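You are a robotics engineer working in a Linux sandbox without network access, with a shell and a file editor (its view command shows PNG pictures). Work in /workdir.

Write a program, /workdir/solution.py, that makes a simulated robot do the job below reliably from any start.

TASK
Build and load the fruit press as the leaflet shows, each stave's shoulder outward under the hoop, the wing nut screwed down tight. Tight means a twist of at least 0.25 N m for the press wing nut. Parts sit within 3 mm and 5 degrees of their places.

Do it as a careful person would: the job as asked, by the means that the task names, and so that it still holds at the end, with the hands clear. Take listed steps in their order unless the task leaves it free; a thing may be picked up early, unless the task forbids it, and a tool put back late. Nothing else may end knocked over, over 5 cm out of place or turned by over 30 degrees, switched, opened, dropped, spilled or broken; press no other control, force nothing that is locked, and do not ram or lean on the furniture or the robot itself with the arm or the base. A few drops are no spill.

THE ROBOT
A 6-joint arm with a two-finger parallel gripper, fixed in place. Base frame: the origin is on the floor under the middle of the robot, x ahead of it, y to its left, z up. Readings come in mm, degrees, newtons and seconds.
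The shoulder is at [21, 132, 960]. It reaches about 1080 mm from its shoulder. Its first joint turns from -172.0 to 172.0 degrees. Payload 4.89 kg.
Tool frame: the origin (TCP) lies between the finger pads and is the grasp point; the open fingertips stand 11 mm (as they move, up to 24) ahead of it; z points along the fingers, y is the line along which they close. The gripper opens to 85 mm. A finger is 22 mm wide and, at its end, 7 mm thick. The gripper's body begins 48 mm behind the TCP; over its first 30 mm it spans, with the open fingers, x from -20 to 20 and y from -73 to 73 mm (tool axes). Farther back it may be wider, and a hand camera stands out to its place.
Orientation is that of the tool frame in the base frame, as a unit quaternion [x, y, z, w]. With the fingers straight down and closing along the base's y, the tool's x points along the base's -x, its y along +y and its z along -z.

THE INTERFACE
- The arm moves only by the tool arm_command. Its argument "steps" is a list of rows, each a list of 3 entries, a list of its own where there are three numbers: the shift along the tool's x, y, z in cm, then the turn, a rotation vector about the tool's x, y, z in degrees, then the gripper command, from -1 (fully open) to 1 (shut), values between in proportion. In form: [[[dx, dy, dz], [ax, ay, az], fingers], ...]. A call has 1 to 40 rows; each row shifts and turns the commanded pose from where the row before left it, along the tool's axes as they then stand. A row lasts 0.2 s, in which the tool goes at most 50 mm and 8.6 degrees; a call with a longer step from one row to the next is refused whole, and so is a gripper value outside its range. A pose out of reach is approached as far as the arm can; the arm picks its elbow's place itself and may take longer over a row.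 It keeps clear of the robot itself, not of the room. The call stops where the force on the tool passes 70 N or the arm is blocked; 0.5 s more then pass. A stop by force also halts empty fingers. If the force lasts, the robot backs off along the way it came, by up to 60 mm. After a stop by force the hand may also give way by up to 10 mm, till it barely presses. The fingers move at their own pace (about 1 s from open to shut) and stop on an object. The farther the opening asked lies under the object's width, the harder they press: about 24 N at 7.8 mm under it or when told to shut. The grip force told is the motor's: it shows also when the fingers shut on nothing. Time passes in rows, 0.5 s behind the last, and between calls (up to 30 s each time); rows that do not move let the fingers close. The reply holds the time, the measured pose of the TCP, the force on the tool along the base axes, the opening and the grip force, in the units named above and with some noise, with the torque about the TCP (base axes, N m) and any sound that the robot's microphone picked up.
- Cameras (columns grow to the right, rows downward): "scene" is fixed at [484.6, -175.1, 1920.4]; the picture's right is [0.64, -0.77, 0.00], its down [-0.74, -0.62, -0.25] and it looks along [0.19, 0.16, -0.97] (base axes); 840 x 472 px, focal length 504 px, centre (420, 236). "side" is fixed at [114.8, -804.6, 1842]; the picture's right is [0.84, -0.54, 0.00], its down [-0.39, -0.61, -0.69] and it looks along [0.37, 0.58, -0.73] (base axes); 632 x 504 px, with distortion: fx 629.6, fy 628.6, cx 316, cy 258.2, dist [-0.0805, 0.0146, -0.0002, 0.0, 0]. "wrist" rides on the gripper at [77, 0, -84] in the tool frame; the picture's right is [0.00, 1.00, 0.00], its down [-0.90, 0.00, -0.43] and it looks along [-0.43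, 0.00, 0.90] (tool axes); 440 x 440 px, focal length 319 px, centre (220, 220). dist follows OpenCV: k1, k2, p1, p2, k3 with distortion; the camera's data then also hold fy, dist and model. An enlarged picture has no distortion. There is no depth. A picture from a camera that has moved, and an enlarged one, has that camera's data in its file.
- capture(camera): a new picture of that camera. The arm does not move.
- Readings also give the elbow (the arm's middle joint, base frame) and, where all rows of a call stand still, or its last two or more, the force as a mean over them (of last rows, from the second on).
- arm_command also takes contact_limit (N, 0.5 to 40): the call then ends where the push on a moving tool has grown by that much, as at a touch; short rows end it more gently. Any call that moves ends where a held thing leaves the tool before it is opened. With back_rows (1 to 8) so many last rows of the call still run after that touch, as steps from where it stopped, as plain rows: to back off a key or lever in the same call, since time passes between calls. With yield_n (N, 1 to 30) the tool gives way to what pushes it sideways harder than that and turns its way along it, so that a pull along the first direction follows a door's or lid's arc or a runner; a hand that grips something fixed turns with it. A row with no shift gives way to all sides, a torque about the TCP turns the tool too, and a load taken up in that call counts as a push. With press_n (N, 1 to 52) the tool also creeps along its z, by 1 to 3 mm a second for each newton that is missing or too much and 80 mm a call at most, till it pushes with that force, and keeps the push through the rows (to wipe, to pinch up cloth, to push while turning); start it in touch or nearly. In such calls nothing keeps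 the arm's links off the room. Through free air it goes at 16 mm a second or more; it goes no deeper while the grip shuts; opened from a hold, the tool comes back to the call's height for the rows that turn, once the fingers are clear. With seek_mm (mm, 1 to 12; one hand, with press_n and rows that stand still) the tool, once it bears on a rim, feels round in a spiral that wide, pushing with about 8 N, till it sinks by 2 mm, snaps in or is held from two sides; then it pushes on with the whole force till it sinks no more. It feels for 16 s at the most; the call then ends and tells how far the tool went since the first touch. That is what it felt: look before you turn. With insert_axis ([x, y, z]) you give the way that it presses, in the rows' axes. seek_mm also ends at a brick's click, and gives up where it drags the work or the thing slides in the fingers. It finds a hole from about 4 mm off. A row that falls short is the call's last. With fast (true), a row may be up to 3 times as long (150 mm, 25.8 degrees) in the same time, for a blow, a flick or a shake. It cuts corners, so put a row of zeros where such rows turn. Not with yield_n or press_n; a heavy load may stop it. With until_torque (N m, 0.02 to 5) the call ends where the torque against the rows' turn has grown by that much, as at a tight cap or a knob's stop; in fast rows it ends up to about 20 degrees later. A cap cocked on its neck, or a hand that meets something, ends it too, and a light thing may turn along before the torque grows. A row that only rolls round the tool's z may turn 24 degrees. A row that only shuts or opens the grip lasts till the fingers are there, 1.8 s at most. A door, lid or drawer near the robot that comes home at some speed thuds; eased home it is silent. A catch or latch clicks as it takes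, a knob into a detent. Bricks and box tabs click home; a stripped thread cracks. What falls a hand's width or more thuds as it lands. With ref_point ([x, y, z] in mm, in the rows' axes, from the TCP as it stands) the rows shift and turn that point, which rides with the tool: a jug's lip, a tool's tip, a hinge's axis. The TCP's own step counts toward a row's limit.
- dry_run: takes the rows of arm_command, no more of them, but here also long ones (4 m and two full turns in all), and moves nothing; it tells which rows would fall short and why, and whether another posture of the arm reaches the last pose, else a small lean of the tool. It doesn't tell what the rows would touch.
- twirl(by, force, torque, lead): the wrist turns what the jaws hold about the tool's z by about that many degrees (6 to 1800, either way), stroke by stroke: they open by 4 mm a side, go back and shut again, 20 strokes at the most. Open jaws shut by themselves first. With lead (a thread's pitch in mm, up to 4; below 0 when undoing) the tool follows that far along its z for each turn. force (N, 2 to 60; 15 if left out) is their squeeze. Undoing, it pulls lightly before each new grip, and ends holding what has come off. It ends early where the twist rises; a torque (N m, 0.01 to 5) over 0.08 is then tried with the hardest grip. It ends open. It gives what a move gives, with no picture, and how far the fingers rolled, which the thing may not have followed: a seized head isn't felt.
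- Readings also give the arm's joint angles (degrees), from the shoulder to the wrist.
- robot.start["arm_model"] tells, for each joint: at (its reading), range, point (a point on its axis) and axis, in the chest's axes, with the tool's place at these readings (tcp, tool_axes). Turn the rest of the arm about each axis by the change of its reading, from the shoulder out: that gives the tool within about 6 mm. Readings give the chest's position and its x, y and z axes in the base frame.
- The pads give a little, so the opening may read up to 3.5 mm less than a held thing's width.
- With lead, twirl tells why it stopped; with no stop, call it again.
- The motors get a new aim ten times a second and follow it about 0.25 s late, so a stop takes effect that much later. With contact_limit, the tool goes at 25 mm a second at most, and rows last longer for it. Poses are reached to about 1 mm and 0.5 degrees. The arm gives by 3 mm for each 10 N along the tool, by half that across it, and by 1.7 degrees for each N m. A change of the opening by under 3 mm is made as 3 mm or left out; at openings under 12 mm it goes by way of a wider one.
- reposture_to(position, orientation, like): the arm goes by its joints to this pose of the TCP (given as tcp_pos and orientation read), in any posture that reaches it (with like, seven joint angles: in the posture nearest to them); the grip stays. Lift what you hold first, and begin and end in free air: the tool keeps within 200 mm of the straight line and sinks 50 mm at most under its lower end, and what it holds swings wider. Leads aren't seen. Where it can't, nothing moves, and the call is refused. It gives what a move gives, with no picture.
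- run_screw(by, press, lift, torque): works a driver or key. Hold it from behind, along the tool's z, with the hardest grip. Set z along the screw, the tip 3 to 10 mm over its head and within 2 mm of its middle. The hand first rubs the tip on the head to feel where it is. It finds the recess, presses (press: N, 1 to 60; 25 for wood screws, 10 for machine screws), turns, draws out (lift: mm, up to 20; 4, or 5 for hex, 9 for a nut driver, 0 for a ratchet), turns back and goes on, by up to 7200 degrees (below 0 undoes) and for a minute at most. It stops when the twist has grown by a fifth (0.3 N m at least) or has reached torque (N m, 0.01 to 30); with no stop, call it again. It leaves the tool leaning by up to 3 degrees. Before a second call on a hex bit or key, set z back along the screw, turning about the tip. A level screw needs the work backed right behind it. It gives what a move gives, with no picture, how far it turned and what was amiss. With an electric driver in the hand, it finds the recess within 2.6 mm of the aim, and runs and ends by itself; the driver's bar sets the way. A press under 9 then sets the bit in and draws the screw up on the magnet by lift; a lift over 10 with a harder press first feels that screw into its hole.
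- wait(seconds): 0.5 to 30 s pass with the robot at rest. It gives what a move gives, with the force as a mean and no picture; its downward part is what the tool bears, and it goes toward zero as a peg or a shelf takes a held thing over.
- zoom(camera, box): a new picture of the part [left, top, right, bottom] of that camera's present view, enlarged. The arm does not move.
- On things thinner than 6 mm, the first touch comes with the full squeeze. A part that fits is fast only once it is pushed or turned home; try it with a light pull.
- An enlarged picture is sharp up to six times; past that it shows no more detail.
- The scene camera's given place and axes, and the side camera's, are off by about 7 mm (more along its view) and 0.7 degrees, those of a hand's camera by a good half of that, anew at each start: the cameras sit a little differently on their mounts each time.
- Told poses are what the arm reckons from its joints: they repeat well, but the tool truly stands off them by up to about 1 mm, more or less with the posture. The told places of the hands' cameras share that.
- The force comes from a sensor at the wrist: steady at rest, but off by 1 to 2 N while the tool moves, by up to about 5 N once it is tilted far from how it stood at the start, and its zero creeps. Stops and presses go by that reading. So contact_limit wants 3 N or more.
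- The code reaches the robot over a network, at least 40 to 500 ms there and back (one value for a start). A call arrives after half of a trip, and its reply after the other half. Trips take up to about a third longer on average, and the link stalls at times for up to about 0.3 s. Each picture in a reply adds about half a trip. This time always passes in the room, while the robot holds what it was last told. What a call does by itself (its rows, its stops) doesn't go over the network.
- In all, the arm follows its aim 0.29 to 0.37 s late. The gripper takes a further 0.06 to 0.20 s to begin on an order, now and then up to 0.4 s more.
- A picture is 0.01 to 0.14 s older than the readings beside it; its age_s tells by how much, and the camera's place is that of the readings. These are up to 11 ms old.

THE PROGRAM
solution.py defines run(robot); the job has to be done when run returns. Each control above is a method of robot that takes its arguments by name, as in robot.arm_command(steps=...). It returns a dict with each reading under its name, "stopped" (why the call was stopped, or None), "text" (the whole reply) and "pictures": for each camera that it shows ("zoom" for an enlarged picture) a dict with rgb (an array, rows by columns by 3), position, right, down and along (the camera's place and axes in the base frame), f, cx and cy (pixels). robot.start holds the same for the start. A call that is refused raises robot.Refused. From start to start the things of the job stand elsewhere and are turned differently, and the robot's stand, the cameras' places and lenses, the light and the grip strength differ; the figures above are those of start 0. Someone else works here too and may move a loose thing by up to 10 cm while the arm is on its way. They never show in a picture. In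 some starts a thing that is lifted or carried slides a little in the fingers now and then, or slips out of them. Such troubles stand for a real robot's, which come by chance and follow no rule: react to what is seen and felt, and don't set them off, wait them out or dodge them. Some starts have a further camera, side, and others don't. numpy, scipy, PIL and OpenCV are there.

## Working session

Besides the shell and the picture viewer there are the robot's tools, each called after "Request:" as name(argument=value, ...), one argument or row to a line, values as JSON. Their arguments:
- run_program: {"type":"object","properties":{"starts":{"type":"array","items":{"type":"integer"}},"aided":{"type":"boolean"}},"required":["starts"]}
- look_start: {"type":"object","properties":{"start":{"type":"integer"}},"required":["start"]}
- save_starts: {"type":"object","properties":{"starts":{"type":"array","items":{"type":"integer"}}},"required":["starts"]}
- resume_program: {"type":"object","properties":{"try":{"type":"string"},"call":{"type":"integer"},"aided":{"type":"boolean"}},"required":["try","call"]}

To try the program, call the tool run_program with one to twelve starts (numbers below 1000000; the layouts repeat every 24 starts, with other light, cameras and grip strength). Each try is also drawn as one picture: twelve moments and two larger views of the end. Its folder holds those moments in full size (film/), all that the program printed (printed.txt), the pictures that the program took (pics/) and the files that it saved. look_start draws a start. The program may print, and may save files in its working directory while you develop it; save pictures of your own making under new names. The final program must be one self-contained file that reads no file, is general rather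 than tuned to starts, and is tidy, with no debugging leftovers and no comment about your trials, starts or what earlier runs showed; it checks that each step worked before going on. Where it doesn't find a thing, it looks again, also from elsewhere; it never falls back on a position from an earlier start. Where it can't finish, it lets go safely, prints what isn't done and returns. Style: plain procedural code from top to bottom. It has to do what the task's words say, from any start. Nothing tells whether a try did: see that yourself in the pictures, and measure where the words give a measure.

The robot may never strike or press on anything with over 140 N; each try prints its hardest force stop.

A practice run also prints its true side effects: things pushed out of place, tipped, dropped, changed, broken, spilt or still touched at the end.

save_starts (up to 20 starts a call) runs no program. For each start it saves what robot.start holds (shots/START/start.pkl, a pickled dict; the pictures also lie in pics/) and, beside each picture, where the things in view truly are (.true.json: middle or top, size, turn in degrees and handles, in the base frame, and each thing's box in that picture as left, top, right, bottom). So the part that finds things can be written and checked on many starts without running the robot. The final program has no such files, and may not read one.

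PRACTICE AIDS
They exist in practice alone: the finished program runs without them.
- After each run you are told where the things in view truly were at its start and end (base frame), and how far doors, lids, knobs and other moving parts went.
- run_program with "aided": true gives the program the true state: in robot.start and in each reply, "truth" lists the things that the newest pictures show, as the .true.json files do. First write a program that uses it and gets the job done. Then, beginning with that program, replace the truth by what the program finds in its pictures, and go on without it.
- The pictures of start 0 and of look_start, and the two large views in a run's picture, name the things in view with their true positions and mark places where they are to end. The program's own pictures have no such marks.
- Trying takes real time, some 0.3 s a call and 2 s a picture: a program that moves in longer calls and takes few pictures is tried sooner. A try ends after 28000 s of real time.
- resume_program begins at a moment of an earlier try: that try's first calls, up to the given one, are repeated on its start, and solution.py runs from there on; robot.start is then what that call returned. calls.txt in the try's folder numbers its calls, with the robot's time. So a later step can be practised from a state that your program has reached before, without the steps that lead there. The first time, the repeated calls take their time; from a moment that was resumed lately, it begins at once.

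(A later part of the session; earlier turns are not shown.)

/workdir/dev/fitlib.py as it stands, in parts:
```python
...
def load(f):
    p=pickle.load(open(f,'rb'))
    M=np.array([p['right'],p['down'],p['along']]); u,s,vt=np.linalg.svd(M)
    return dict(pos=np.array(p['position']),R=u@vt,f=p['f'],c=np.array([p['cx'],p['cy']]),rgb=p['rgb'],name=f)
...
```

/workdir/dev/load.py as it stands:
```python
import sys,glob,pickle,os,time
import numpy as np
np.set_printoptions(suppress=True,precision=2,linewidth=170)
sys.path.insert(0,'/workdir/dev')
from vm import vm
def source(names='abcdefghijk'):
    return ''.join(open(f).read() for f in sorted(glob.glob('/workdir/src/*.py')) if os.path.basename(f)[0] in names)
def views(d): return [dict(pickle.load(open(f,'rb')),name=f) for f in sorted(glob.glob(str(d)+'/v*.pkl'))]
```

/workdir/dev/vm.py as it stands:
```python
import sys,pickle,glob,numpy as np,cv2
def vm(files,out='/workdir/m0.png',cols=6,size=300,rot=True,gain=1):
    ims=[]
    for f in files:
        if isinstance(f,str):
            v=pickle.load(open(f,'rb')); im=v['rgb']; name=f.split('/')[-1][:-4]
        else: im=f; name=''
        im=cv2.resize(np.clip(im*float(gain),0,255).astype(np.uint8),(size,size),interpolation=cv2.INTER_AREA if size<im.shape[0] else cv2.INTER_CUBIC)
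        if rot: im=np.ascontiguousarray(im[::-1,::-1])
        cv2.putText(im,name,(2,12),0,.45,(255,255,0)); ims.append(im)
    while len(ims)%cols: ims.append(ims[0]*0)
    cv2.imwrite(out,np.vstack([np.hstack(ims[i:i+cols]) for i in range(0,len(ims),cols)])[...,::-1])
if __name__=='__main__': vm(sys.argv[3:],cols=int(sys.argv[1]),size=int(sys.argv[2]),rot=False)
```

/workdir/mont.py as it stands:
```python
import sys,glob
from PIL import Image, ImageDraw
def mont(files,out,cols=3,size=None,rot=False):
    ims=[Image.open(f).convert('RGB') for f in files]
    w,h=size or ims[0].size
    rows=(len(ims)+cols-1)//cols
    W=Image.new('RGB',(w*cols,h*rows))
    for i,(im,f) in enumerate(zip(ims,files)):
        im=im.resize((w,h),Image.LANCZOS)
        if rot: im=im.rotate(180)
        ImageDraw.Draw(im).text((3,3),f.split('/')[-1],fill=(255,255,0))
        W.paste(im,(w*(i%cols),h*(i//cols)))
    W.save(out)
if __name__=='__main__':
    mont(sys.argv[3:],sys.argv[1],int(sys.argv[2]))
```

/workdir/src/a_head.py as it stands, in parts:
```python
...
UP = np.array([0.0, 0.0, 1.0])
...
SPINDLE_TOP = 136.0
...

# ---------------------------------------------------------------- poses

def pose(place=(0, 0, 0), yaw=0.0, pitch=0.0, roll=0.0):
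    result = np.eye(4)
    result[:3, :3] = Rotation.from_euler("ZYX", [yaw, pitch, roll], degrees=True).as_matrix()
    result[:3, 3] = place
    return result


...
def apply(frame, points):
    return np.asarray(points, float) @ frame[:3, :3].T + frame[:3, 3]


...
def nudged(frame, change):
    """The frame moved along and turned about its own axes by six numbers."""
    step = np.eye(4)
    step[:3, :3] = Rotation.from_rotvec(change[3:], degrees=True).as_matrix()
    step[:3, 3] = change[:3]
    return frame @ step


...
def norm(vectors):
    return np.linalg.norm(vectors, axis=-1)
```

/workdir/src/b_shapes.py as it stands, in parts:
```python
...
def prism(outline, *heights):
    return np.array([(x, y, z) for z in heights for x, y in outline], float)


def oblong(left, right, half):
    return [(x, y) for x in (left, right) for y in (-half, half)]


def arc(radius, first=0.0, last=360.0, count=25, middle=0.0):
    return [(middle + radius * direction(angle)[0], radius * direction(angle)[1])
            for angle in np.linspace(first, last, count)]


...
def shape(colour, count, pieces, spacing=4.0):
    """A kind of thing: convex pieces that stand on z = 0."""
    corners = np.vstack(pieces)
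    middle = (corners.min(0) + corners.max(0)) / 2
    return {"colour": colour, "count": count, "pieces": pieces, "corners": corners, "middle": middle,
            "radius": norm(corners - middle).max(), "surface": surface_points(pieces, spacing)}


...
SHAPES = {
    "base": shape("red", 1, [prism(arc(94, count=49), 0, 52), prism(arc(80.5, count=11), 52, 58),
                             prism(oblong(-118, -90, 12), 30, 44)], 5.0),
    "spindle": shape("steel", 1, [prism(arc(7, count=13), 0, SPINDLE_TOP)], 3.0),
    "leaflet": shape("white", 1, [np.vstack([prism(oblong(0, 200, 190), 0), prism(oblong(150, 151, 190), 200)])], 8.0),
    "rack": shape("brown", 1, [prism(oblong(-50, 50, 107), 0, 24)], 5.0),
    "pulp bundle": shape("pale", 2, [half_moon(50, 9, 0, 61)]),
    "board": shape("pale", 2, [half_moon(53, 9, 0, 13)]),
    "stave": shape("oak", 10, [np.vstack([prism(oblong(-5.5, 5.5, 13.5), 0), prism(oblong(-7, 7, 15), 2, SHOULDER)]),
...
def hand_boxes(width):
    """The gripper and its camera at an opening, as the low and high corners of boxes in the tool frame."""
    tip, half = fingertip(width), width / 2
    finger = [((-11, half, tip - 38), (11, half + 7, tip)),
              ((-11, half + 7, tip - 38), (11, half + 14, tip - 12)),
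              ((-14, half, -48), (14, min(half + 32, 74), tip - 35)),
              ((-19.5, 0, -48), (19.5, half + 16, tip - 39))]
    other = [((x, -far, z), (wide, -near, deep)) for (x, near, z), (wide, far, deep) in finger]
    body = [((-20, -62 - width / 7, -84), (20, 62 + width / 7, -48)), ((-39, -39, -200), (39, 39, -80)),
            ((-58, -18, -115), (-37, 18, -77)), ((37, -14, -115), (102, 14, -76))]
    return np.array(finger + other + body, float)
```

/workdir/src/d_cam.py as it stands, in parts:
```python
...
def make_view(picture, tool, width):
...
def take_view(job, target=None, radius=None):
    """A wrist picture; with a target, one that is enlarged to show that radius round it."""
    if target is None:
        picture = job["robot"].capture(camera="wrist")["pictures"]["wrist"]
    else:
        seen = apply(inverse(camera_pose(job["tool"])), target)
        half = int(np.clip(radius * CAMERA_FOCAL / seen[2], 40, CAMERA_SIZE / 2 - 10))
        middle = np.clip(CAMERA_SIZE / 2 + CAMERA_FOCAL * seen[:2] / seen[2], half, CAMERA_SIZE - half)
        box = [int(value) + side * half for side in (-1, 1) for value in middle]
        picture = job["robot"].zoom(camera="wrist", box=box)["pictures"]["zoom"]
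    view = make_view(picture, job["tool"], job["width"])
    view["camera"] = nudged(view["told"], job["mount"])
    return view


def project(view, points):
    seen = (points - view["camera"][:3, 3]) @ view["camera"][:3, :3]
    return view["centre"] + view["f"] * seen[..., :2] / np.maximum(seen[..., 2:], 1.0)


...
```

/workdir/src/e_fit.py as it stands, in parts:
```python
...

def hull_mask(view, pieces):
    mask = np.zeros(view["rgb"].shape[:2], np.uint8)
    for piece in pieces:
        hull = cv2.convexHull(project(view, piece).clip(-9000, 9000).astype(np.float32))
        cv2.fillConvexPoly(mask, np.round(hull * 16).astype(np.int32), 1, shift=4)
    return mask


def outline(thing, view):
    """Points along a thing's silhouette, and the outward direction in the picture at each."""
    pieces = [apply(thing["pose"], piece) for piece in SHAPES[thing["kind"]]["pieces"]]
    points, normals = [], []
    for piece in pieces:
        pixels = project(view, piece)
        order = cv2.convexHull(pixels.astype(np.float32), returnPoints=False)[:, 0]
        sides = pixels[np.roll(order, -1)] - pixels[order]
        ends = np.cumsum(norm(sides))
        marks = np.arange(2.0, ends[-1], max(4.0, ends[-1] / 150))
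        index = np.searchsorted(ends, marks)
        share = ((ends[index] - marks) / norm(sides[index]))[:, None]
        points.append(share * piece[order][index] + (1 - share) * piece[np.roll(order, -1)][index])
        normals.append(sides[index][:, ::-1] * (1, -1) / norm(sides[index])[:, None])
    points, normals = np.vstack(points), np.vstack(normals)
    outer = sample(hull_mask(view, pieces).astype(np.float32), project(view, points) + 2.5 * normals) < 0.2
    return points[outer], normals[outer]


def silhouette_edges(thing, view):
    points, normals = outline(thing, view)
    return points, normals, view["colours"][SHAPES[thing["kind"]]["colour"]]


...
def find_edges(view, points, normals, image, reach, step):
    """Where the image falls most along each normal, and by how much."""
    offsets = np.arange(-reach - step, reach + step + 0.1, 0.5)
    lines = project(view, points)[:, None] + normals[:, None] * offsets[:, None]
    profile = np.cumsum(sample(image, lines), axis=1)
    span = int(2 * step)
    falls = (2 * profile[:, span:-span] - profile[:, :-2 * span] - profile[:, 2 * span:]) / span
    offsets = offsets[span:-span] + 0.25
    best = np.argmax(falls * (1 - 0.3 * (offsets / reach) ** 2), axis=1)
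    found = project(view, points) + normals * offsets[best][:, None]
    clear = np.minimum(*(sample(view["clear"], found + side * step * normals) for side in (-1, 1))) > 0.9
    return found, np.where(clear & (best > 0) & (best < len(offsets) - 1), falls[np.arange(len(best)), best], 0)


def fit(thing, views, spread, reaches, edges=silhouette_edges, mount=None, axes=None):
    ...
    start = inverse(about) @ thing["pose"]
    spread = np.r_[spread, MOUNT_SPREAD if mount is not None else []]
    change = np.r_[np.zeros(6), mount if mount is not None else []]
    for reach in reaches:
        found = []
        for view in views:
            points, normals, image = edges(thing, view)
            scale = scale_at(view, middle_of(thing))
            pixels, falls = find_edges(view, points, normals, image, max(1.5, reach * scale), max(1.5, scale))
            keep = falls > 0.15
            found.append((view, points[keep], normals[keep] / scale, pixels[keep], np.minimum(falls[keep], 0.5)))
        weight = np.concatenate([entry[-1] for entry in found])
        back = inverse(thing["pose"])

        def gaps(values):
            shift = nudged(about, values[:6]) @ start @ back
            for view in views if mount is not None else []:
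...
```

```bash
cd /workdir/dev && cat >> load.py <<'E'
import cv2
def truth_things(V,G):
    T={}
    for v in V:
        for t in v['truth'] or []: T[(t['name'],tuple(t['centre']))]=t
    o=[]
    for t in T.values():
        k={'oak stave':'stave','pulp bundle':'pulp bundle','half-moon board':'board','press block':'block'}[t['name']]
        o.append({'kind':k,'pose':G['pose']((t['centre'][0],t['centre'][1],t['foot_top_z'][0]),t['yaw'])})
    return o
def overlay(v,things,G,k=2,gain=1.2):
    im=cv2.resize(np.clip(v['rgb']*gain,0,255).astype(np.uint8),None,fx=k,fy=k,interpolation=cv2.INTER_CUBIC)
    for t in things:
        if np.abs(G['project'](v,G['middle_of'](t))-220).max()>400: continue
        P,N=G['outline'](t,v)
        for u in G['project'](v,P): cv2.circle(im,tuple(np.round(((u+.5)*k-.5)*16).astype(int).tolist()),14,(0,255,0),-1,cv2.LINE_AA,4)
    return im
E
cat > /tmp/t.py <<'E'
import sys; sys.path.insert(0,'/workdir/dev')
from load import *
exec(source())
import matplotlib
E
python /tmp/t.py 2>&1 | tail -1
cat > col0.py <<'E'
from load import *
exec(source())
cal=pickle.load(open('cal.pkl','rb'))
S={}
for s in range(24,36):
    V=views('../data/%d'%s); m,bp=cal[s]; T=truth_things(V,globals())+[{'kind':'base','pose':bp}]
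    ws=[]
    for v in V:
        v['camera']=nudged(v['told'],m)
        im=cv2.GaussianBlur(v['rgb'].astype(np.float32),(0,0),.7)+3
        F=np.stack([np.log(im[...,0]/im[...,1]),np.log(im[...,2]/im[...,1]),np.log(im[...,1])],-1)
        hand=cv2.dilate(hull_mask(v,[apply(v['tool'],list(itertools.product(*b.T))) for b in hand_boxes(85)[:9]]),np.ones((15,15)))
        masks=[hull_mask(v,[apply(t['pose'],p) for p in SHAPES[t['kind']]['pieces']]) for t in T]
        tot=np.sum([cv2.dilate(k,np.ones((5,5))) for k in masks],0)+hand
        tab=hull_mask(v,[prism([(bp[0,3]+x,bp[1,3]+y) for x in(-180,200) for y in(-480,520)],740)])>0
        tab&=tot==0
        w=np.median(F[tab],0) if tab.sum()>300 else None
        if w is None: continue
        v['w']=w; ws.append(w)
        for t,k in zip(T,masks):
            k=(cv2.erode(k,np.ones((3,3)))>0)&(tot==1)
            S.setdefault((t['kind'],s),[]).append(F[k]-w)
        S.setdefault(('table',s),[]).append((F[tab]-w)[::5])
    ws=np.array(ws); print(s,np.median(ws,0),ws[:11].std(0),ws[11:].std(0),np.exp(ws[:,2]).round())
for kind in ['table','stave','pulp bundle','board','block','base']:
    print(kind)
    for s in range(24,36,1):
        X=np.vstack(S[kind,s]); print('  ',s,*[np.percentile(X[:,i],[10,50,90]) for i in range(3)])
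pickle.dump(S,open('cols.pkl','wb'))
E
python col0.py
```

```text
ModuleNotFoundError: No module named 'matplotlib'
24 [-0.01 -0.06  4.82] [0.   0.   0.11] [0.   0.   0.09] [101. 111. 129. 146. 137. 130. 124. 112. 113. 106. 113. 120. 140. 137. 147. 135. 116.]
25 [-0.01  0.03  4.93] [0.   0.   0.07] [0.   0.   0.07] [117. 124. 140. 146. 138. 135. 132. 139. 116. 121. 132. 145. 145. 144. 158. 152. 125.]
26 [ 0.01 -0.02  5.01] [0.   0.   0.09] [0.   0.   0.06] [145. 159. 157. 150. 143. 137. 151. 139. 121. 120. 125. 150. 152. 152. 166. 177. 159.]
27 [ 0.   -0.05  5.03] [0.   0.   0.17] [0.   0.   0.06] [132. 137. 152. 158. 162. 147. 153. 147.  86. 134. 114. 152. 155. 169. 174. 177. 156.]
28 [-0.04  0.04  4.98] [0.   0.   0.08] [0.   0.   0.06] [133. 129. 147. 145. 161. 152. 134. 128. 126. 125. 127. 139. 167. 154. 159. 152. 147.]
29 [0.02 0.01 5.  ] [0.   0.   0.12] [0.   0.   0.09] [134. 127. 152. 168. 159. 148. 145. 135. 111. 122. 135. 167. 170. 174. 195. 180. 145.]
30 [ 0.03 -0.11  5.01] [0.   0.   0.11] [0.   0.   0.09] [142. 139. 150. 146. 167. 152. 157. 143. 113. 125. 126. 155. 151. 164. 168. 130. 164.]
31 [-0.08  0.04  4.96] [0.   0.   0.11] [0.   0.   0.08] [141. 134. 141. 159. 142. 144. 150. 123. 114. 110. 125. 144. 160. 165. 144. 159. 131.]
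32 [-0.03  0.02  5.15] [0.   0.   0.15] [0.  0.  0.1] [170. 152. 168. 189. 186. 184. 150. 135. 110. 161. 173. 184. 185. 176. 149. 195. 201.]
33 [ 0.01 -0.01  5.05] [0.   0.   0.08] [0.   0.   0.07] [154. 151. 165. 172. 170. 170. 178. 153. 151. 136. 149. 177. 165. 168. 155. 143. 157.]
34 [ 0.01 -0.02  4.91] [0.   0.   0.06] [0.   0.   0.03] [136. 135. 127. 147. 143. 135. 138. 137. 132. 130. 117. 132. 140. 134. 142. 141. 138.]
35 [-0.01 -0.04  5.15] [0.   0.   0.11] [0.   0.   0.02] [151. 164. 174. 194. 182. 169. 160. 160. 134. 133. 158. 187. 178. 180. 177. 177. 172.]
table
   24 [-0.01 -0.    0.21] [-0.05  0.    0.01] [-0.48 -0.    0.14]
   25 [-0.02  0.    0.21] [-0.05 -0.    0.01] [-0.48  0.    0.16]
   26 [-0.01  0.    0.05] [-0.03  0.    0.01] [-0.46 -0.    0.12]
   27 [-0.02 -0.    0.15] [-0.06  0.    0.02] [-0.47  0.    0.13]
   28 [-0.01 -0.    0.1 ] [-0.04 -0.    0.01] [-0.47 -0.    0.13]
   29 [-0.02 -0.    0.2 ] [-0.06  0.    0.02] [-0.45 -0.    0.17]
   30 [-0.01  0.    0.2 ] [-0.05  0.    0.01] [-0.43 -0.    0.17]
   31 [-0.01 -0.    0.14] [-0.04 -0.    0.01] [-0.52  0.    0.18]
   32 [-0.01  0.    0.23] [-0.04  0.    0.01] [-0.5   0.    0.14]
   33 [-0.02  0.    0.21] [-0.05  0.    0.01] [-0.47 -0.    0.13]
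   34 [-0.01 -0.    0.05] [-0.03  0.    0.01] [-0.43 -0.    0.13]
   35 [-0.01  0.    0.05] [-0.03  0.    0.01] [-0.41 -0.    0.12]
stave
   24 [0.16 0.29 0.32] [-0.45 -0.39 -0.1 ] [-0.84 -0.51 -0.12]
   25 [0.23 0.29 0.33] [-0.45 -0.38 -0.24] [-0.88 -0.49 -0.11]
   26 [0.24 0.29 0.32] [-0.45 -0.4  -0.27] [-0.95 -0.63 -0.24]
   27 [0.22 0.29 0.33] [-0.45 -0.38 -0.23] [-0.92 -0.54 -0.18]
   28 [0.21 0.28 0.32] [-0.43 -0.36 -0.2 ] [-1.08 -0.55 -0.17]
   29 [0.22 0.28 0.32] [-0.43 -0.37 -0.23] [-0.82 -0.47 -0.12]
   30 [0.21 0.28 0.31] [-0.45 -0.39 -0.22] [-0.95 -0.54 -0.17]
   31 [0.21 0.29 0.32] [-0.44 -0.37 -0.21] [-0.9  -0.54 -0.15]
   32 [0.18 0.28 0.31] [-0.43 -0.36 -0.17] [-0.85 -0.52 -0.16]
   33 [0.22 0.28 0.32] [-0.45 -0.39 -0.23] [-0.82 -0.42 -0.1 ]
   34 [0.23 0.29 0.32] [-0.45 -0.39 -0.26] [-0.78 -0.4  -0.13]
   35 [0.22 0.28 0.31] [-0.44 -0.38 -0.25] [-0.84 -0.46 -0.11]
pulp bundle
   24 [0.08 0.11 0.16] [-0.26 -0.18 -0.13] [-0.74  0.13  0.46]
   25 [0.06 0.11 0.16] [-0.25 -0.18 -0.13] [-0.68  0.05  0.46]
   26 [0.06 0.11 0.16] [-0.24 -0.17 -0.12] [-0.6   0.24  0.44]
   27 [0.05 0.11 0.16] [-0.25 -0.19 -0.13] [-0.62  0.06  0.42]
   28 [0.08 0.11 0.16] [-0.23 -0.17 -0.13] [-0.63  0.01  0.41]
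   29 [0.07 0.11 0.15] [-0.25 -0.18 -0.13] [-0.67  0.04  0.44]
   30 [0.08 0.11 0.16] [-0.25 -0.17 -0.13] [-0.5   0.2   0.54]
   31 [0.07 0.11 0.16] [-0.24 -0.17 -0.11] [-0.52  0.26  0.44]
   32 [0.06 0.11 0.17] [-0.27 -0.17 -0.12] [-0.55  0.21  0.49]
   33 [0.04 0.09 0.15] [-0.24 -0.16 -0.11] [-0.48  0.24  0.45]
   34 [0.07 0.11 0.17] [-0.26 -0.18 -0.13] [-0.7   0.14  0.46]
   35 [0.01 0.09 0.16] [-0.25 -0.16 -0.07] [-0.52  0.23  0.44]
board
   24 [0.17 0.19 0.2 ] [-0.3  -0.28 -0.23] [0.29 0.39 0.46]
   25 [0.18 0.19 0.2 ] [-0.29 -0.27 -0.23] [0.23 0.32 0.38]
   26 [0.16 0.19 0.2 ] [-0.28 -0.26 -0.23] [0.22 0.32 0.4 ]
   27 [0.17 0.19 0.2 ] [-0.3  -0.27 -0.23] [0.18 0.31 0.44]
   28 [0.17 0.19 0.2 ] [-0.28 -0.26 -0.23] [0.   0.32 0.45]
   29 [0.15 0.18 0.19] [-0.28 -0.26 -0.22] [-0.08  0.4   0.55]
   30 [0.17 0.19 0.19] [-0.29 -0.27 -0.23] [0.22 0.36 0.49]
   31 [0.17 0.19 0.2 ] [-0.29 -0.27 -0.23] [0.14 0.31 0.43]
   32 [0.12 0.17 0.19] [-0.28 -0.26 -0.22] [0.13 0.32 0.49]
   33 [0.11 0.16 0.18] [-0.27 -0.25 -0.21] [0.2  0.32 0.39]
   34 [0.15 0.18 0.19] [-0.28 -0.26 -0.22] [0.27 0.37 0.43]
   35 [0.13 0.16 0.18] [-0.27 -0.25 -0.21] [0.19 0.33 0.47]
block
   24 [0.22 0.3  0.32] [-0.23 -0.2  -0.14] [-1.2  -0.44 -0.28]
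   25 [0.2  0.3  0.33] [-0.24 -0.21 -0.11] [-1.27 -0.43 -0.33]
   26 [0.22 0.3  0.33] [-0.24 -0.21 -0.15] [-1.41 -0.47 -0.34]
   27 [0.2  0.31 0.33] [-0.25 -0.22 -0.12] [-0.98 -0.43 -0.27]
   28 [0.2  0.3  0.33] [-0.24 -0.2  -0.12] [-1.24 -0.49 -0.41]
   29 [0.15 0.3  0.33] [-0.25 -0.21 -0.08] [-1.5  -0.42 -0.27]
   30 [0.21 0.29 0.32] [-0.24 -0.2  -0.14] [-1.16 -0.44 -0.31]
   31 [0.2  0.31 0.33] [-0.24 -0.21 -0.12] [-1.13 -0.46 -0.38]
   32 [0.19 0.3  0.32] [-0.25 -0.2  -0.1 ] [-1.18 -0.43 -0.31]
   33 [0.22 0.3  0.32] [-0.25 -0.22 -0.13] [-1.21 -0.41 -0.25]
   34 [0.17 0.31 0.33] [-0.25 -0.21 -0.11] [-1.45 -0.43 -0.29]
   35 [0.2  0.3  0.33] [-0.25 -0.21 -0.13] [-1.07 -0.46 -0.33]
base
   24 [0.33 0.66 1.35] [-0.17 -0.02  0.02] [-2.22 -0.97 -0.48]
   25 [0.32 0.64 1.29] [-0.12 -0.01  0.03] [-2.11 -0.88 -0.39]
   26 [0.33 0.65 1.31] [-0.16 -0.02  0.02] [-2.2  -1.   -0.52]
   27 [0.32 0.63 1.19] [-0.15 -0.02  0.02] [-1.99 -0.9  -0.44]
   28 [0.33 0.66 1.25] [-0.11 -0.01  0.03] [-2.09 -0.97 -0.53]
   29 [0.33 0.63 1.23] [-0.13 -0.02  0.03] [-2.04 -0.91 -0.41]
   30 [0.32 0.65 1.23] [-0.2  -0.03  0.01] [-1.99 -0.87 -0.41]
   31 [0.31 0.63 1.23] [-0.11 -0.01  0.03] [-2.01 -0.86 -0.37]
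   32 [0.31 0.63 1.22] [-0.13 -0.02  0.02] [-2.03 -0.9  -0.47]
   33 [0.3  0.62 1.24] [-0.13 -0.02  0.02] [-2.05 -0.87 -0.45]
   34 [0.33 0.66 1.35] [-0.16 -0.02  0.02] [-2.21 -0.95 -0.47]
   35 [0.32 0.63 1.23] [-0.16 -0.02  0.01] [-2.07 -0.94 -0.49]
```

```bash
cd /workdir/dev && cat > /tmp/t.py <<'E'
import sys; sys.path.insert(0,'/workdir/dev')
from load import *
def F(rgb):
    im=cv2.GaussianBlur(rgb.astype(np.float32),(0,0),1.5)+3
    return np.stack([np.log(im[...,0]/im[...,1]),np.log(im[...,2]/im[...,1]),np.log(im[...,1])],-1)
def show(f,pts,k=1):
    X=F(pickle.load(open(f,'rb'))['rgb']); w=X[int(pts[0][2]*k),int(pts[0][1]*k)] if 0 else np.median(X[int(pts[0][2]*k)-8:int(pts[0][2]*k)+8,int(pts[0][1]*k)-8:int(pts[0][1]*k)+8].reshape(-1,3),0)
    print(f[-14:],w,*['%s %s'%(n,X[int(y*k),int(x*k)]-w) for n,x,y in pts[1:]])
D='../runs/003_start0/'; k=4/3
show(D+'M1.pkl',[('t',160,60),('side',160,140),('side',100,155),('side',250,170),('top',160,190)],k)
show(D+'M2.pkl',[('t',160,290),('side',190,90),('flat',132,120),('st',30,100),('st',20,270),('st',75,120)],k)
show(D+'S2.pkl',[('t',60,160),('narrow',162,150),('glance',189,160),('top',170,285)],k)
show(D+'S1.pkl',[('t',60,160),('face',170,150),('foot',170,85),('top',170,288)],k)
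show(D+'P2.pkl',[('t',160,30),('side',170,120),('side',170,180),('foot',170,98),('top',170,240)],k)
show(D+'H1.pkl',[('t',160,60),('side',130,115),('side',130,255),('lug',260,185),('lugside',260,168),('top',130,268),('shadow',130,100)],k)
show(D+'N2.pkl',[('t',260,60),('top',125,220),('side',160,170),('fl',160,120),('arm',70,180)],k)
show('../data/25/v0016.pkl',[('t',300,40),('leaf',200,380),('leaf',100,400),('rack',340,243),('rackside',340,213),('floor',100,5),('finger',40,360),('fingertop',70,345),('spindle',116,272),('spindle',128,245)])
show('../data/29/v0016.pkl',[('t',350,30),('leaf',200,300),('leaf',100,340),('rack',340,182),('rackside',340,142)])
show('../data/30/v0016.pkl',[('t',350,90),('leaf',200,380),('floor',100,25),('floor',200,25),('floor',300,25),('floor',400,25)])
show('../data/27/v0012.pkl',[('t',250,130),('pot',80,370),('pot',90,390),('leaf',380,330),('floor',200,420),('floor',300,420)])
E
python /tmp/t.py
```

```text
_start0/M1.pkl [-0.06  0.05  4.75] side [ 0.25 -0.38 -0.55] side [ 0.23 -0.29 -0.43] side [ 0.22 -0.28 -0.41] top [ 0.2 -0.3  0.2]
_start0/M2.pkl [-0.05  0.02  4.67] side [ 0.14 -0.19 -0.74] flat [ 0.09 -0.07 -0.76] st [ 0.31 -0.44 -0.69] st [ 0.31 -0.42 -0.28] st [ 0.22 -0.25 -0.58]
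_start0/S2.pkl [-0.05  0.03  4.72] narrow [ 0.32 -0.44 -0.93] glance [ 0.24 -0.23 -0.08] top [ 0.3  -0.39 -0.02]
_start0/S1.pkl [-0.02  0.01  4.62] face [ 0.27 -0.41 -0.22] foot [ 0.24 -0.34 -0.4 ] top [ 0.27 -0.37 -0.06]
_start0/P2.pkl [-0.05  0.02  4.56] side [ 0.1  -0.13 -0.18] side [ 0.11 -0.18  0.06] foot [ 0.13 -0.16 -0.95] top [ 0.12 -0.18  0.4 ]
_start0/H1.pkl [-0.06  0.04  4.7 ] side [ 0.    0.03 -1.28] side [ 0.    0.04 -1.33] lug [ 0.03  0.03 -0.72] lugside [ 0.01  0.03 -1.48] top [ 0.01  0.01 -1.08] shadow [-0.02  0.01 -0.35]
_start0/N2.pkl [-0.05  0.03  4.85] top [ 0.98 -0.07 -0.92] side [ 0.94 -0.06 -1.41] fl [ 1.22 -0.16 -1.37] arm [ 0.68 -0.01 -0.78]
a/25/v0016.pkl [-0.03  0.04  5.08] leaf [ 0.05 -0.05  0.31] leaf [ 0.05 -0.05  0.31] rack [ 0.27 -0.2  -0.54] rackside [ 0.25 -0.17 -1.3 ] floor [ 0.24 -0.18 -0.28] finger [ 0.07 -0.02 -0.75] fingertop [ 0.08 -0.02 -1.27] spindle [ 0.03  0.01 -0.02] spindle [ 0.22  0.03 -0.94]
a/29/v0016.pkl [0.02 0.   5.01] leaf [ 0.03 -0.03  0.37] leaf [ 0.01 -0.02  0.43] rack [ 0.27 -0.21 -0.5 ] rackside [ 0.22 -0.17 -0.54]
a/30/v0016.pkl [ 0.01 -0.1   5.09] leaf [ 0.05 -0.04  0.33] floor [ 0.18 -0.14 -0.43] floor [ 0.3  -0.21 -0.27] floor [ 0.16 -0.14 -0.21] floor [ 0.17 -0.14 -0.41]
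a/27/v0012.pkl [-0.   -0.05  5.05] pot [ 0.46 -0.3  -0.59] pot [ 0.55 -0.32 -0.58] leaf [ 0.07 -0.04 -1.42] floor [ 0.09 -0.16 -0.1 ] floor [ 0.03 -0.02  0.13]
```

```bash
cd /workdir && python - <<'E'
s=open('src/a_head.py').read()
s=s.replace("\n\n# ---------------------------------------------------------------- poses",'''
# Colours against the table's: log(R/G), log(B/G) and the range of the log of the brightness.
COLOURS = {"table": [(0.0, 0.0, -0.42, 0.24)], "dark": [(0.02, 0.01, -9.0, -0.62)],
           "white": [(0.04, -0.04, 0.24, 9.0)], "red": [(0.58, -0.02, -9.0, 9.0)],
           "pale": [(0.11, -0.18, -0.9, 9.0), (0.18, -0.27, 0.0, 9.0)],
           "oak": [(0.28, -0.37, -9.0, 0.1)], "brown": [(0.29, -0.2, -9.0, -0.15)]}
WOODS = ("pale", "oak", "brown")


# ---------------------------------------------------------------- poses''')
open('src/a_head.py','w').write(s)

s=open('src/d_cam.py').read()
s=s.replace('''    view = make_view(picture, job["tool"], job["width"])
    view["camera"] = nudged(view["told"], job["mount"])
    return view
''','''    return prepare_view(job, make_view(picture, job["tool"], job["width"]))


def log_colours(rgb):
    red, green, blue = np.log(cv2.GaussianBlur(rgb.astype(np.float32), (0, 0), 0.8) + 3).transpose(2, 0, 1)
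    return np.dstack([red - green, blue - green, green])


def prepare_view(job, view):
    """Adds the true camera, the part of the picture that the hand leaves clear, and the colours."""
    view["camera"] = nudged(view["told"], job["mount"])
    boxes = [apply(view["tool"], box_corners(box)) for box in hand_boxes(view["width"])[:9]]
    view["clear"] = 1 - cv2.dilate(hull_mask(view, boxes), np.ones((9, 9))).astype(np.float32)
    tints = log_colours(view["rgb"])
    view["brightness"] = tints[..., 2] + 0.6 * tints[..., 0]
    tints[..., :2] -= job["cast"]
    table = tints[..., 2][(norm(tints[..., :2]) < 0.03) & (view["clear"] > 0) & (tints[..., 2] > 4)]
    tints[..., 2] -= np.percentile(table, 55) if len(table) > 4000 else 5.0
    tints[..., 0] = np.minimum(tints[..., 0], 0.6)
    a, b, level = tints.transpose(2, 0, 1)
    costs = {}
    for name, samples in COLOURS.items():
        cost = np.min([(a - red) ** 2 + (b - blue) ** 2 + 0.16 * (level - level.clip(low, high)) ** 2
                       for red, blue, low, high in samples], axis=0)
        costs[name] = cv2.morphologyEx(cost, cv2.MORPH_CLOSE, np.ones((4, 4))) if name in ("pale", "brown") else cost
    least = np.min(list(costs.values()), axis=0)
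    odds = {name: np.exp((least - cost) / 0.005) for name, cost in costs.items()}
    view["colours"] = {name: value / sum(odds.values()) for name, value in odds.items()}
    view["tints"] = tints * np.float32([1, 1, 0.25])
    return view


def hull_mask(view, pieces):
    mask = np.zeros(view["rgb"].shape[:2], np.uint8)
    for piece in pieces:
        hull = cv2.convexHull(project(view, piece).clip(-9000, 9000).astype(np.float32))
        cv2.fillConvexPoly(mask, np.round(hull * 16).astype(np.int32), 1, shift=4)
    return mask
''').replace("np.ones((4, 4))","np.ones((5, 5))")
open('src/d_cam.py','w').write(s)

s=open('src/b_shapes.py').read()
s+='''

def box_corners(box):
    return np.array(list(itertools.product(*box.T)))
'''
open('src/b_shapes.py','w').write(s)

s=open('src/e_fit.py').read()
a=s.index("def hull_mask"); b=s.index("def outline")
s=s[:a]+s[b:]
s=s.replace('''    points, normals = outline(thing, view)
    return points, normals, view["colours"][SHAPES[thing["kind"]]["colour"]]
''','''    """A thing's outline, and an image of the tints and of how well each pixel suits the thing."""
    colour = SHAPES[thing["kind"]]["colour"]
    if colour not in view:
        like = sum(view["colours"][name] for name in WOODS) if colour in WOODS else view["colours"][colour]
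        view[colour] = np.dstack([view["tints"], 2 * like + view["colours"][colour]])
    return *outline(thing, view), view[colour]
''')
s=s.replace('''    falls = (2 * profile[:, span:-span] - profile[:, :-2 * span] - profile[:, 2 * span:]) / span
''','''    inner = (profile[:, span:-span] - profile[:, :-2 * span]) / span
    outer = (profile[:, 2 * span:] - profile[:, span:-span]) / span
    falls = inner - outer if image.ndim == 2 else inner[..., 3] * norm((inner - outer)[..., :3])
''')
s=s.replace("max(1.5, reach * scale), max(1.5, scale))","max(1.5, reach * scale), max(2.0, scale))")
open('src/e_fit.py','w').write(s)
E
cd dev && cat >> load.py <<'E'
PAL={'table':(128,128,128),'dark':(0,0,0),'white':(255,255,255),'red':(255,0,0),'pale':(255,255,120),'oak':(0,200,0),'brown':(0,80,255)}
def labels(v):
    im=sum(v['colours'][k][...,None]*np.array(c) for k,c in PAL.items())
    return (im*(.4+.6*v['clear'][...,None])+(1-v['clear'][...,None])*np.array([60,0,60])).clip(0,255).astype(np.uint8)
def start(s,G):
    cal=pickle.load(open('/workdir/dev/cal.pkl','rb')); V=views('/workdir/data/%d'%s)
    X=np.vstack([G['log_colours'](v['rgb'])[60:280].reshape(-1,3)[::7,:2] for v in V[5:10]]); w=np.median(X,0)
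    for r in(.1,.05,.03): w=np.median(X[np.linalg.norm(X-w,axis=1)<r],0)
    job={'mount':cal[s][0],'cast':w,'base':cal[s][1],'table':cal[s][1][2,3]}
    for v in V: G['prepare_view'](job,v)
    return job,V
E
cat > /tmp/t.py <<'E'
import sys; sys.path.insert(0,'/workdir/dev')
from load import *
exec(source())
ims=[]
for s,k in [(24,7),(27,8),(28,7),(29,7),(30,5),(31,6),(32,8),(33,7),(34,7),(35,7),(26,4),(27,13)]:
    t=time.time(); job,V=start(s,globals()); ims.append(labels(V[k]))
print(time.time()-t)
vm(ims,cols=4,size=440,rot=False)
E
python /tmp/t.py
```

```text
0.819066047668457
```

View /workdir/m0.png

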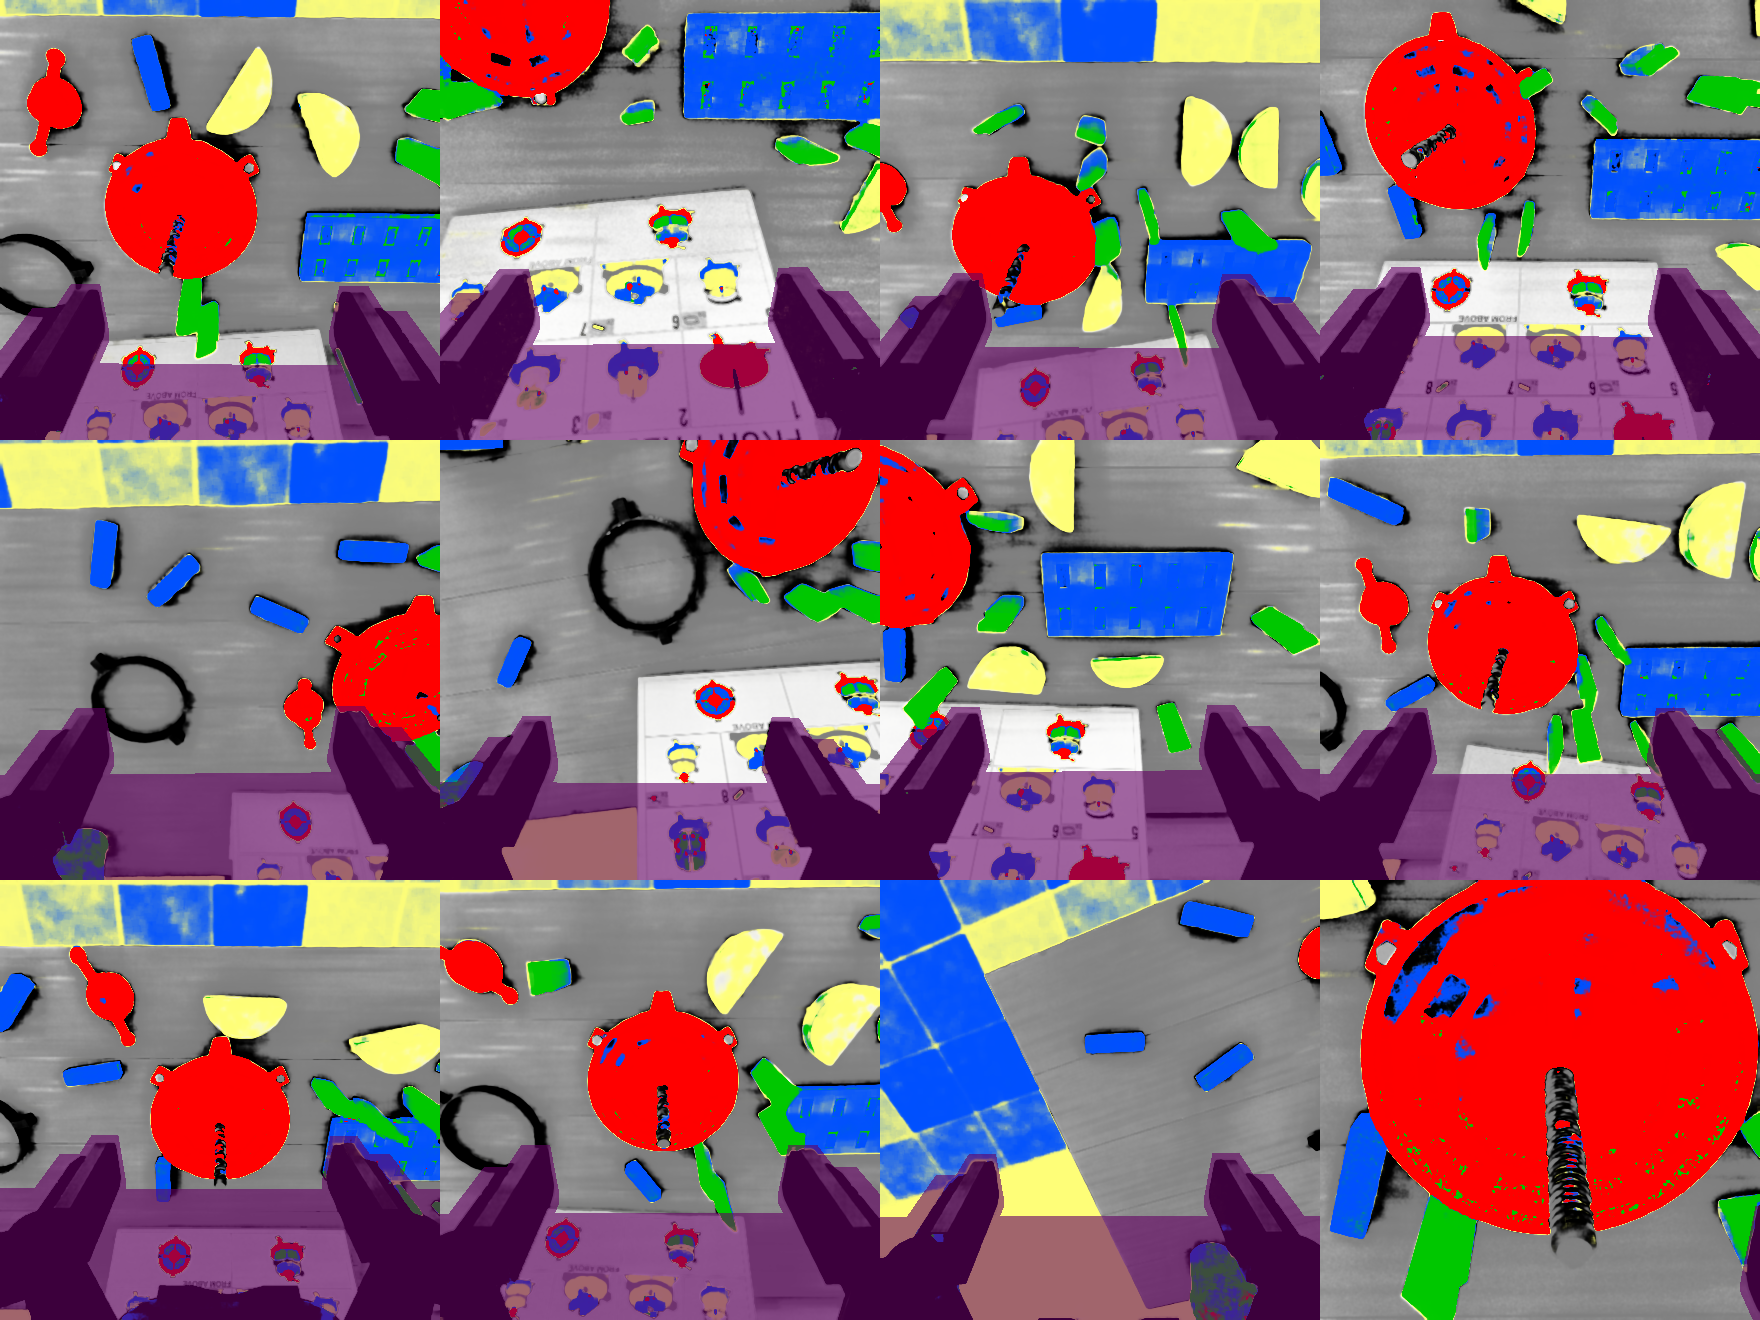

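```bash
cd /workdir && sed -i 's/((-19.5, 0, -48), (19.5, half + 16, tip - 39))/((-19.5, half - 4, -48), (19.5, half + 16, tip - 39))/' src/b_shapes.py && sed -i 's/hand_boxes(view\["width"\])\[:9\]/hand_boxes(view["width"])[:8]/' src/d_cam.py && cd dev && cat >> load.py <<'E'
def rect(v,G,o,ex,ey,xr,yr,res,grid=10,gain=1.2):
    xs=np.arange(xr[0],xr[1],res); ys=np.arange(yr[1],yr[0],-res); X,Y=np.meshgrid(xs,ys)
    P=np.array(o,float)+X[...,None]*np.array(ex,float)+Y[...,None]*np.array(ey,float)
    u=G['project'](v,P).astype(np.float32)
    im=cv2.remap(v['rgb'],u[...,0],u[...,1],cv2.INTER_CUBIC)
    im=np.clip(im*float(gain),0,255).astype(np.uint8); ov=im.copy()
    for x in np.arange(np.ceil(xr[0]/grid)*grid,xr[1],grid):
        i=int(round((x-xr[0])/res)); cv2.line(ov,(i,0),(i,9999),(0,255,0),1); cv2.putText(im,'%g'%x,(i+1,12),0,.35,(255,255,0))
    for y in np.arange(np.ceil(yr[0]/grid)*grid,yr[1],grid):
        i=int(round((yr[1]-y)/res)); cv2.line(ov,(0,i),(9999,i),(0,255,0),1); cv2.putText(im,'%g'%y,(1,i-2),0,.35,(255,255,0))
    return cv2.addWeighted(im,.8,ov,.2,0)
def show(ims,cols=9,out='/workdir/m0.png'):
    rows=[ims[i:i+cols] for i in range(0,len(ims),cols)]; o=[]
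    for r in rows:
        h=max(i.shape[0] for i in r); o.append(np.hstack([np.pad(i,((0,h-i.shape[0]),(0,4),(0,0))) for i in r]))
    w=max(i.shape[1] for i in o)
    cv2.imwrite(out,np.vstack([np.pad(i,((0,4),(0,w-i.shape[1]),(0,0))) for i in o])[...,::-1])
E
cat > /tmp/t.py <<'E'
import sys; sys.path.insert(0,'/workdir/dev')
from load import *
exec(source()); G=globals()
job,V=start(29,G); o=job['base'][:3,3]; ex,ey=np.eye(3)[:2]
ims=[rect(V[14],G,o+6*UP,ex,ey,(-140,0),(-130,130),.5,20),rect(V[13],G,o+36*UP,ex,ey,(-140,0),(-130,130),.5,20),rect(V[14],G,o+36*UP,ex,ey,(-140,0),(-130,130),.5,20),rect(V[8],G,o+24*UP,ex,ey,(-20,180),(150,410),.5,20),rect(V[6],G,o,ex,ey,(80,560),(-250,270),1,40)]
job,V=start(27,G); o=job['base'][:3,3]
ims+=[rect(V[8],G,o,ex,ey,(80,560),(-250,270),1,40),rect(V[6],G,o,ex,ey,(80,560),(-250,270),1,40),cv2.imread('../data/27/pics/000_scene.png')[...,::-1]]
show(ims,5)
E
python /tmp/t.py
```

```text
(no output)
```

View /workdir/m0.png

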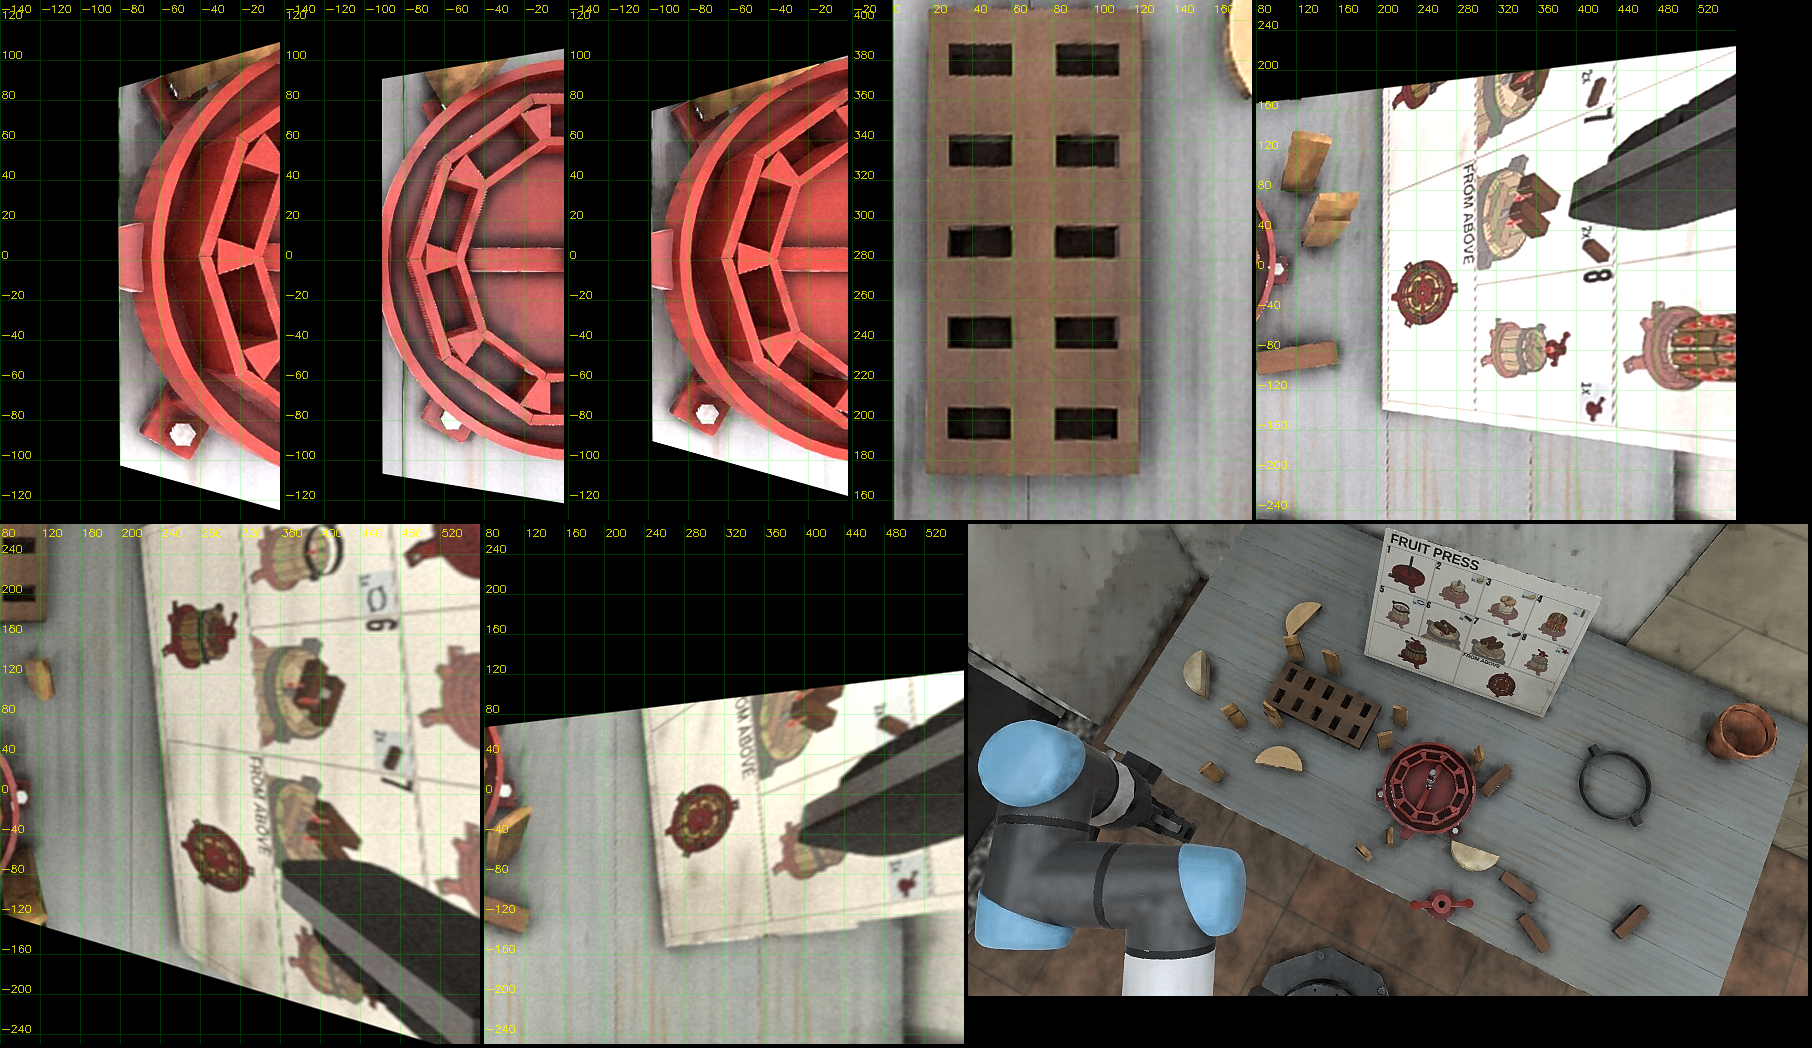

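```bash
cd /workdir/dev && cat > /tmp/t.py <<'E'
import sys,json; sys.path.insert(0,'/workdir/dev')
from load import *
exec(source()); G=globals()
c=json.load(open('../data/27/pics/000_scene.json')); R=np.array([c['right'],c['down'],c['along']])
def pr(P): q=(P-c['position'])@R.T; return q[:,:2]/q[:,2:]*c['f']+[c['cx'],c['cy']]
U=np.array([(418,3),(632,72),(396,131),(577,192)])
def f(p):
    x,y,yaw,w,d,h=p
    return (pr(apply(pose((x,y,740),yaw),[(d,w,h),(d,-w,h),(0,w,0),(0,-w,0)]))-U).ravel()
r=least_squares(f,[900,50,0,200,100,250]); print(r.x,r.fun)
E
python /tmp/t.py; cd ..; python mont.py m0.png 3 data/{24,25,26,28,29,30}/pics/000_side.png 2>&1 | tail -1; ls data/*/pics/000_side.png
```

```text
[900.4   36.44   7.26 211.43 160.04 247.63] [ 0.7   1.08  1.41 -0.32 -1.17 -0.18 -1.33 -0.68]
data/24/pics/000_side.png
data/25/pics/000_side.png
data/26/pics/000_side.png
data/27/pics/000_side.png
data/28/pics/000_side.png
data/29/pics/000_side.png
data/30/pics/000_side.png
data/31/pics/000_side.png
data/32/pics/000_side.png
data/33/pics/000_side.png
data/34/pics/000_side.png
data/35/pics/000_side.png
```

```bash
cd /workdir && python - <<'E'
s=open('src/b_shapes.py').read()
a=s.index('    "base": shape('); b=s.index('    "pulp bundle"')
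s=s[:a]+'''    "base": shape("red", 1, [prism(arc(94, count=49), 0, 52), prism(arc(80.5, count=11), 52, 58),
                             prism(oblong(-118, -117, 8) + oblong(-91, -90, 15), 28, 40)]
                  + [apply(pose(yaw=angle), prism(oblong(88, 112, 12), 0, 7)) for angle in (0, 120, 240)], 5.0),
    "spindle": shape("steel", 1, [prism(arc(7, count=13), 0, SPINDLE_TOP)], 3.0),
    "leaflet": shape("white", 1, [np.vstack([prism(oblong(0, 3, 210), 0), prism(oblong(160, 163, 210), 248)])], 8.0),
    "rack": shape("brown", 1, [prism(oblong(-53, 53, 116), 0, 24)], 5.0),
'''+s[b:]
open('src/b_shapes.py','w').write(s)
E
cd dev && cat >> load.py <<'E'
def old_views(d,names,G,tool_from=True):
    o={}
    for n in names:
        p=pickle.load(open('/workdir/runs/%s/%s.pkl'%(d,n),'rb')); v=G['make_view'](p,None,85)
        v['tool']=v['told']@np.linalg.inv(G['camera_pose'](np.eye(4))); o[n]=v
    return o
E
cat > shape0.py <<'E'
from load import *
exec(source()); G=globals()
V=old_views('003_start0',[a+str(i) for a in 'BHMNPS' for i in range(3)]+['B3','B4','B0s','B1s','B2s','B3s'],G)
job={'mount':np.zeros(6),'cast':np.array([-.055,.035])}
for v in V.values(): prepare_view(job,v)
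B=[v for k,v in V.items() if k[0]=='B']; th={'kind':'base','pose':pose((755,-45,740))}
m=fit(th,B,(20,20,10,.01,.01,.01),(15,10,6,4,3),mount=np.zeros(6)); print(m,th['pose'][:3,3])
m=fit(th,B,(20,20,10,.01,.01,5),(3,2,2,1.5,1,1,.7,.7),top_edges,mount=m); print(m,th['pose'][:3,3])
job['mount']=m
for v in V.values(): prepare_view(job,v)
def aim(k,z):
    c=V[k]['camera']; d=c[:3,:3]@np.r_[(220-V[k]['centre'])/V[k]['f'],1]; return c[:3,3]+d*(z-c[2,3])/d[2]
print(aim('M0',747),aim('P0',770),aim('S1',792))
T={'H':('hoop',888.5,-293.5,102),'N':('wing nut',632.4,-203.1,-22.5),'M':('board',698,309,-98),'P':('pulp bundle',655,130,116),'S':('stave',741,394,-116)}
if __name__=='__main__':
  ims=[]
  for k,(kind,x,y,yaw) in T.items():
    t={'kind':kind,'pose':pose((x,y,740),yaw)}; vs=[V[k+str(i)] for i in range(3)]
    fit(t,vs,(5,5,3,2,2,5),(4,3,2,1.5,1,1)); print(kind,t['pose'][:3,3],Rotation.from_matrix(t['pose'][:3,:3]).as_euler('ZYX',degrees=True))
    ims+=[overlay(v,[t],G,1.5,1.4) for v in vs]
  show([ims[i] for i in (1,2,5,7,9,10,11,12,13,14)][:],4)
  im=cv2.imread('../m0.png'); cv2.imwrite('../m0.png',cv2.resize(im,None,fx=.72,fy=.72,interpolation=cv2.INTER_AREA))
E
python shape0.py
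```

```text
[ 4.39 -0.43 -2.78  1.07 -0.8  -0.71] [760.72 -48.37 735.75]
[-3.16 -5.32 -2.53  0.01  0.07 -0.2 ] [759.64 -49.62 739.77]
[663.05 450.71 747.  ] [649.72 127.24 770.  ] [879.87 417.56 792.  ]
hoop [ 888.99 -293.36  738.42] [101.48  -0.33  -1.05]
wing nut [ 632.35 -203.19  739.56] [-22.79  -0.3    0.23]
board [698. 309. 740.] [-98.   0.   0.]
pulp bundle [655.9  130.84 733.54] [116.09   0.44  -2.07]
stave [741.76 394.68 740.31] [-115.99   -0.26   -0.1 ]
```

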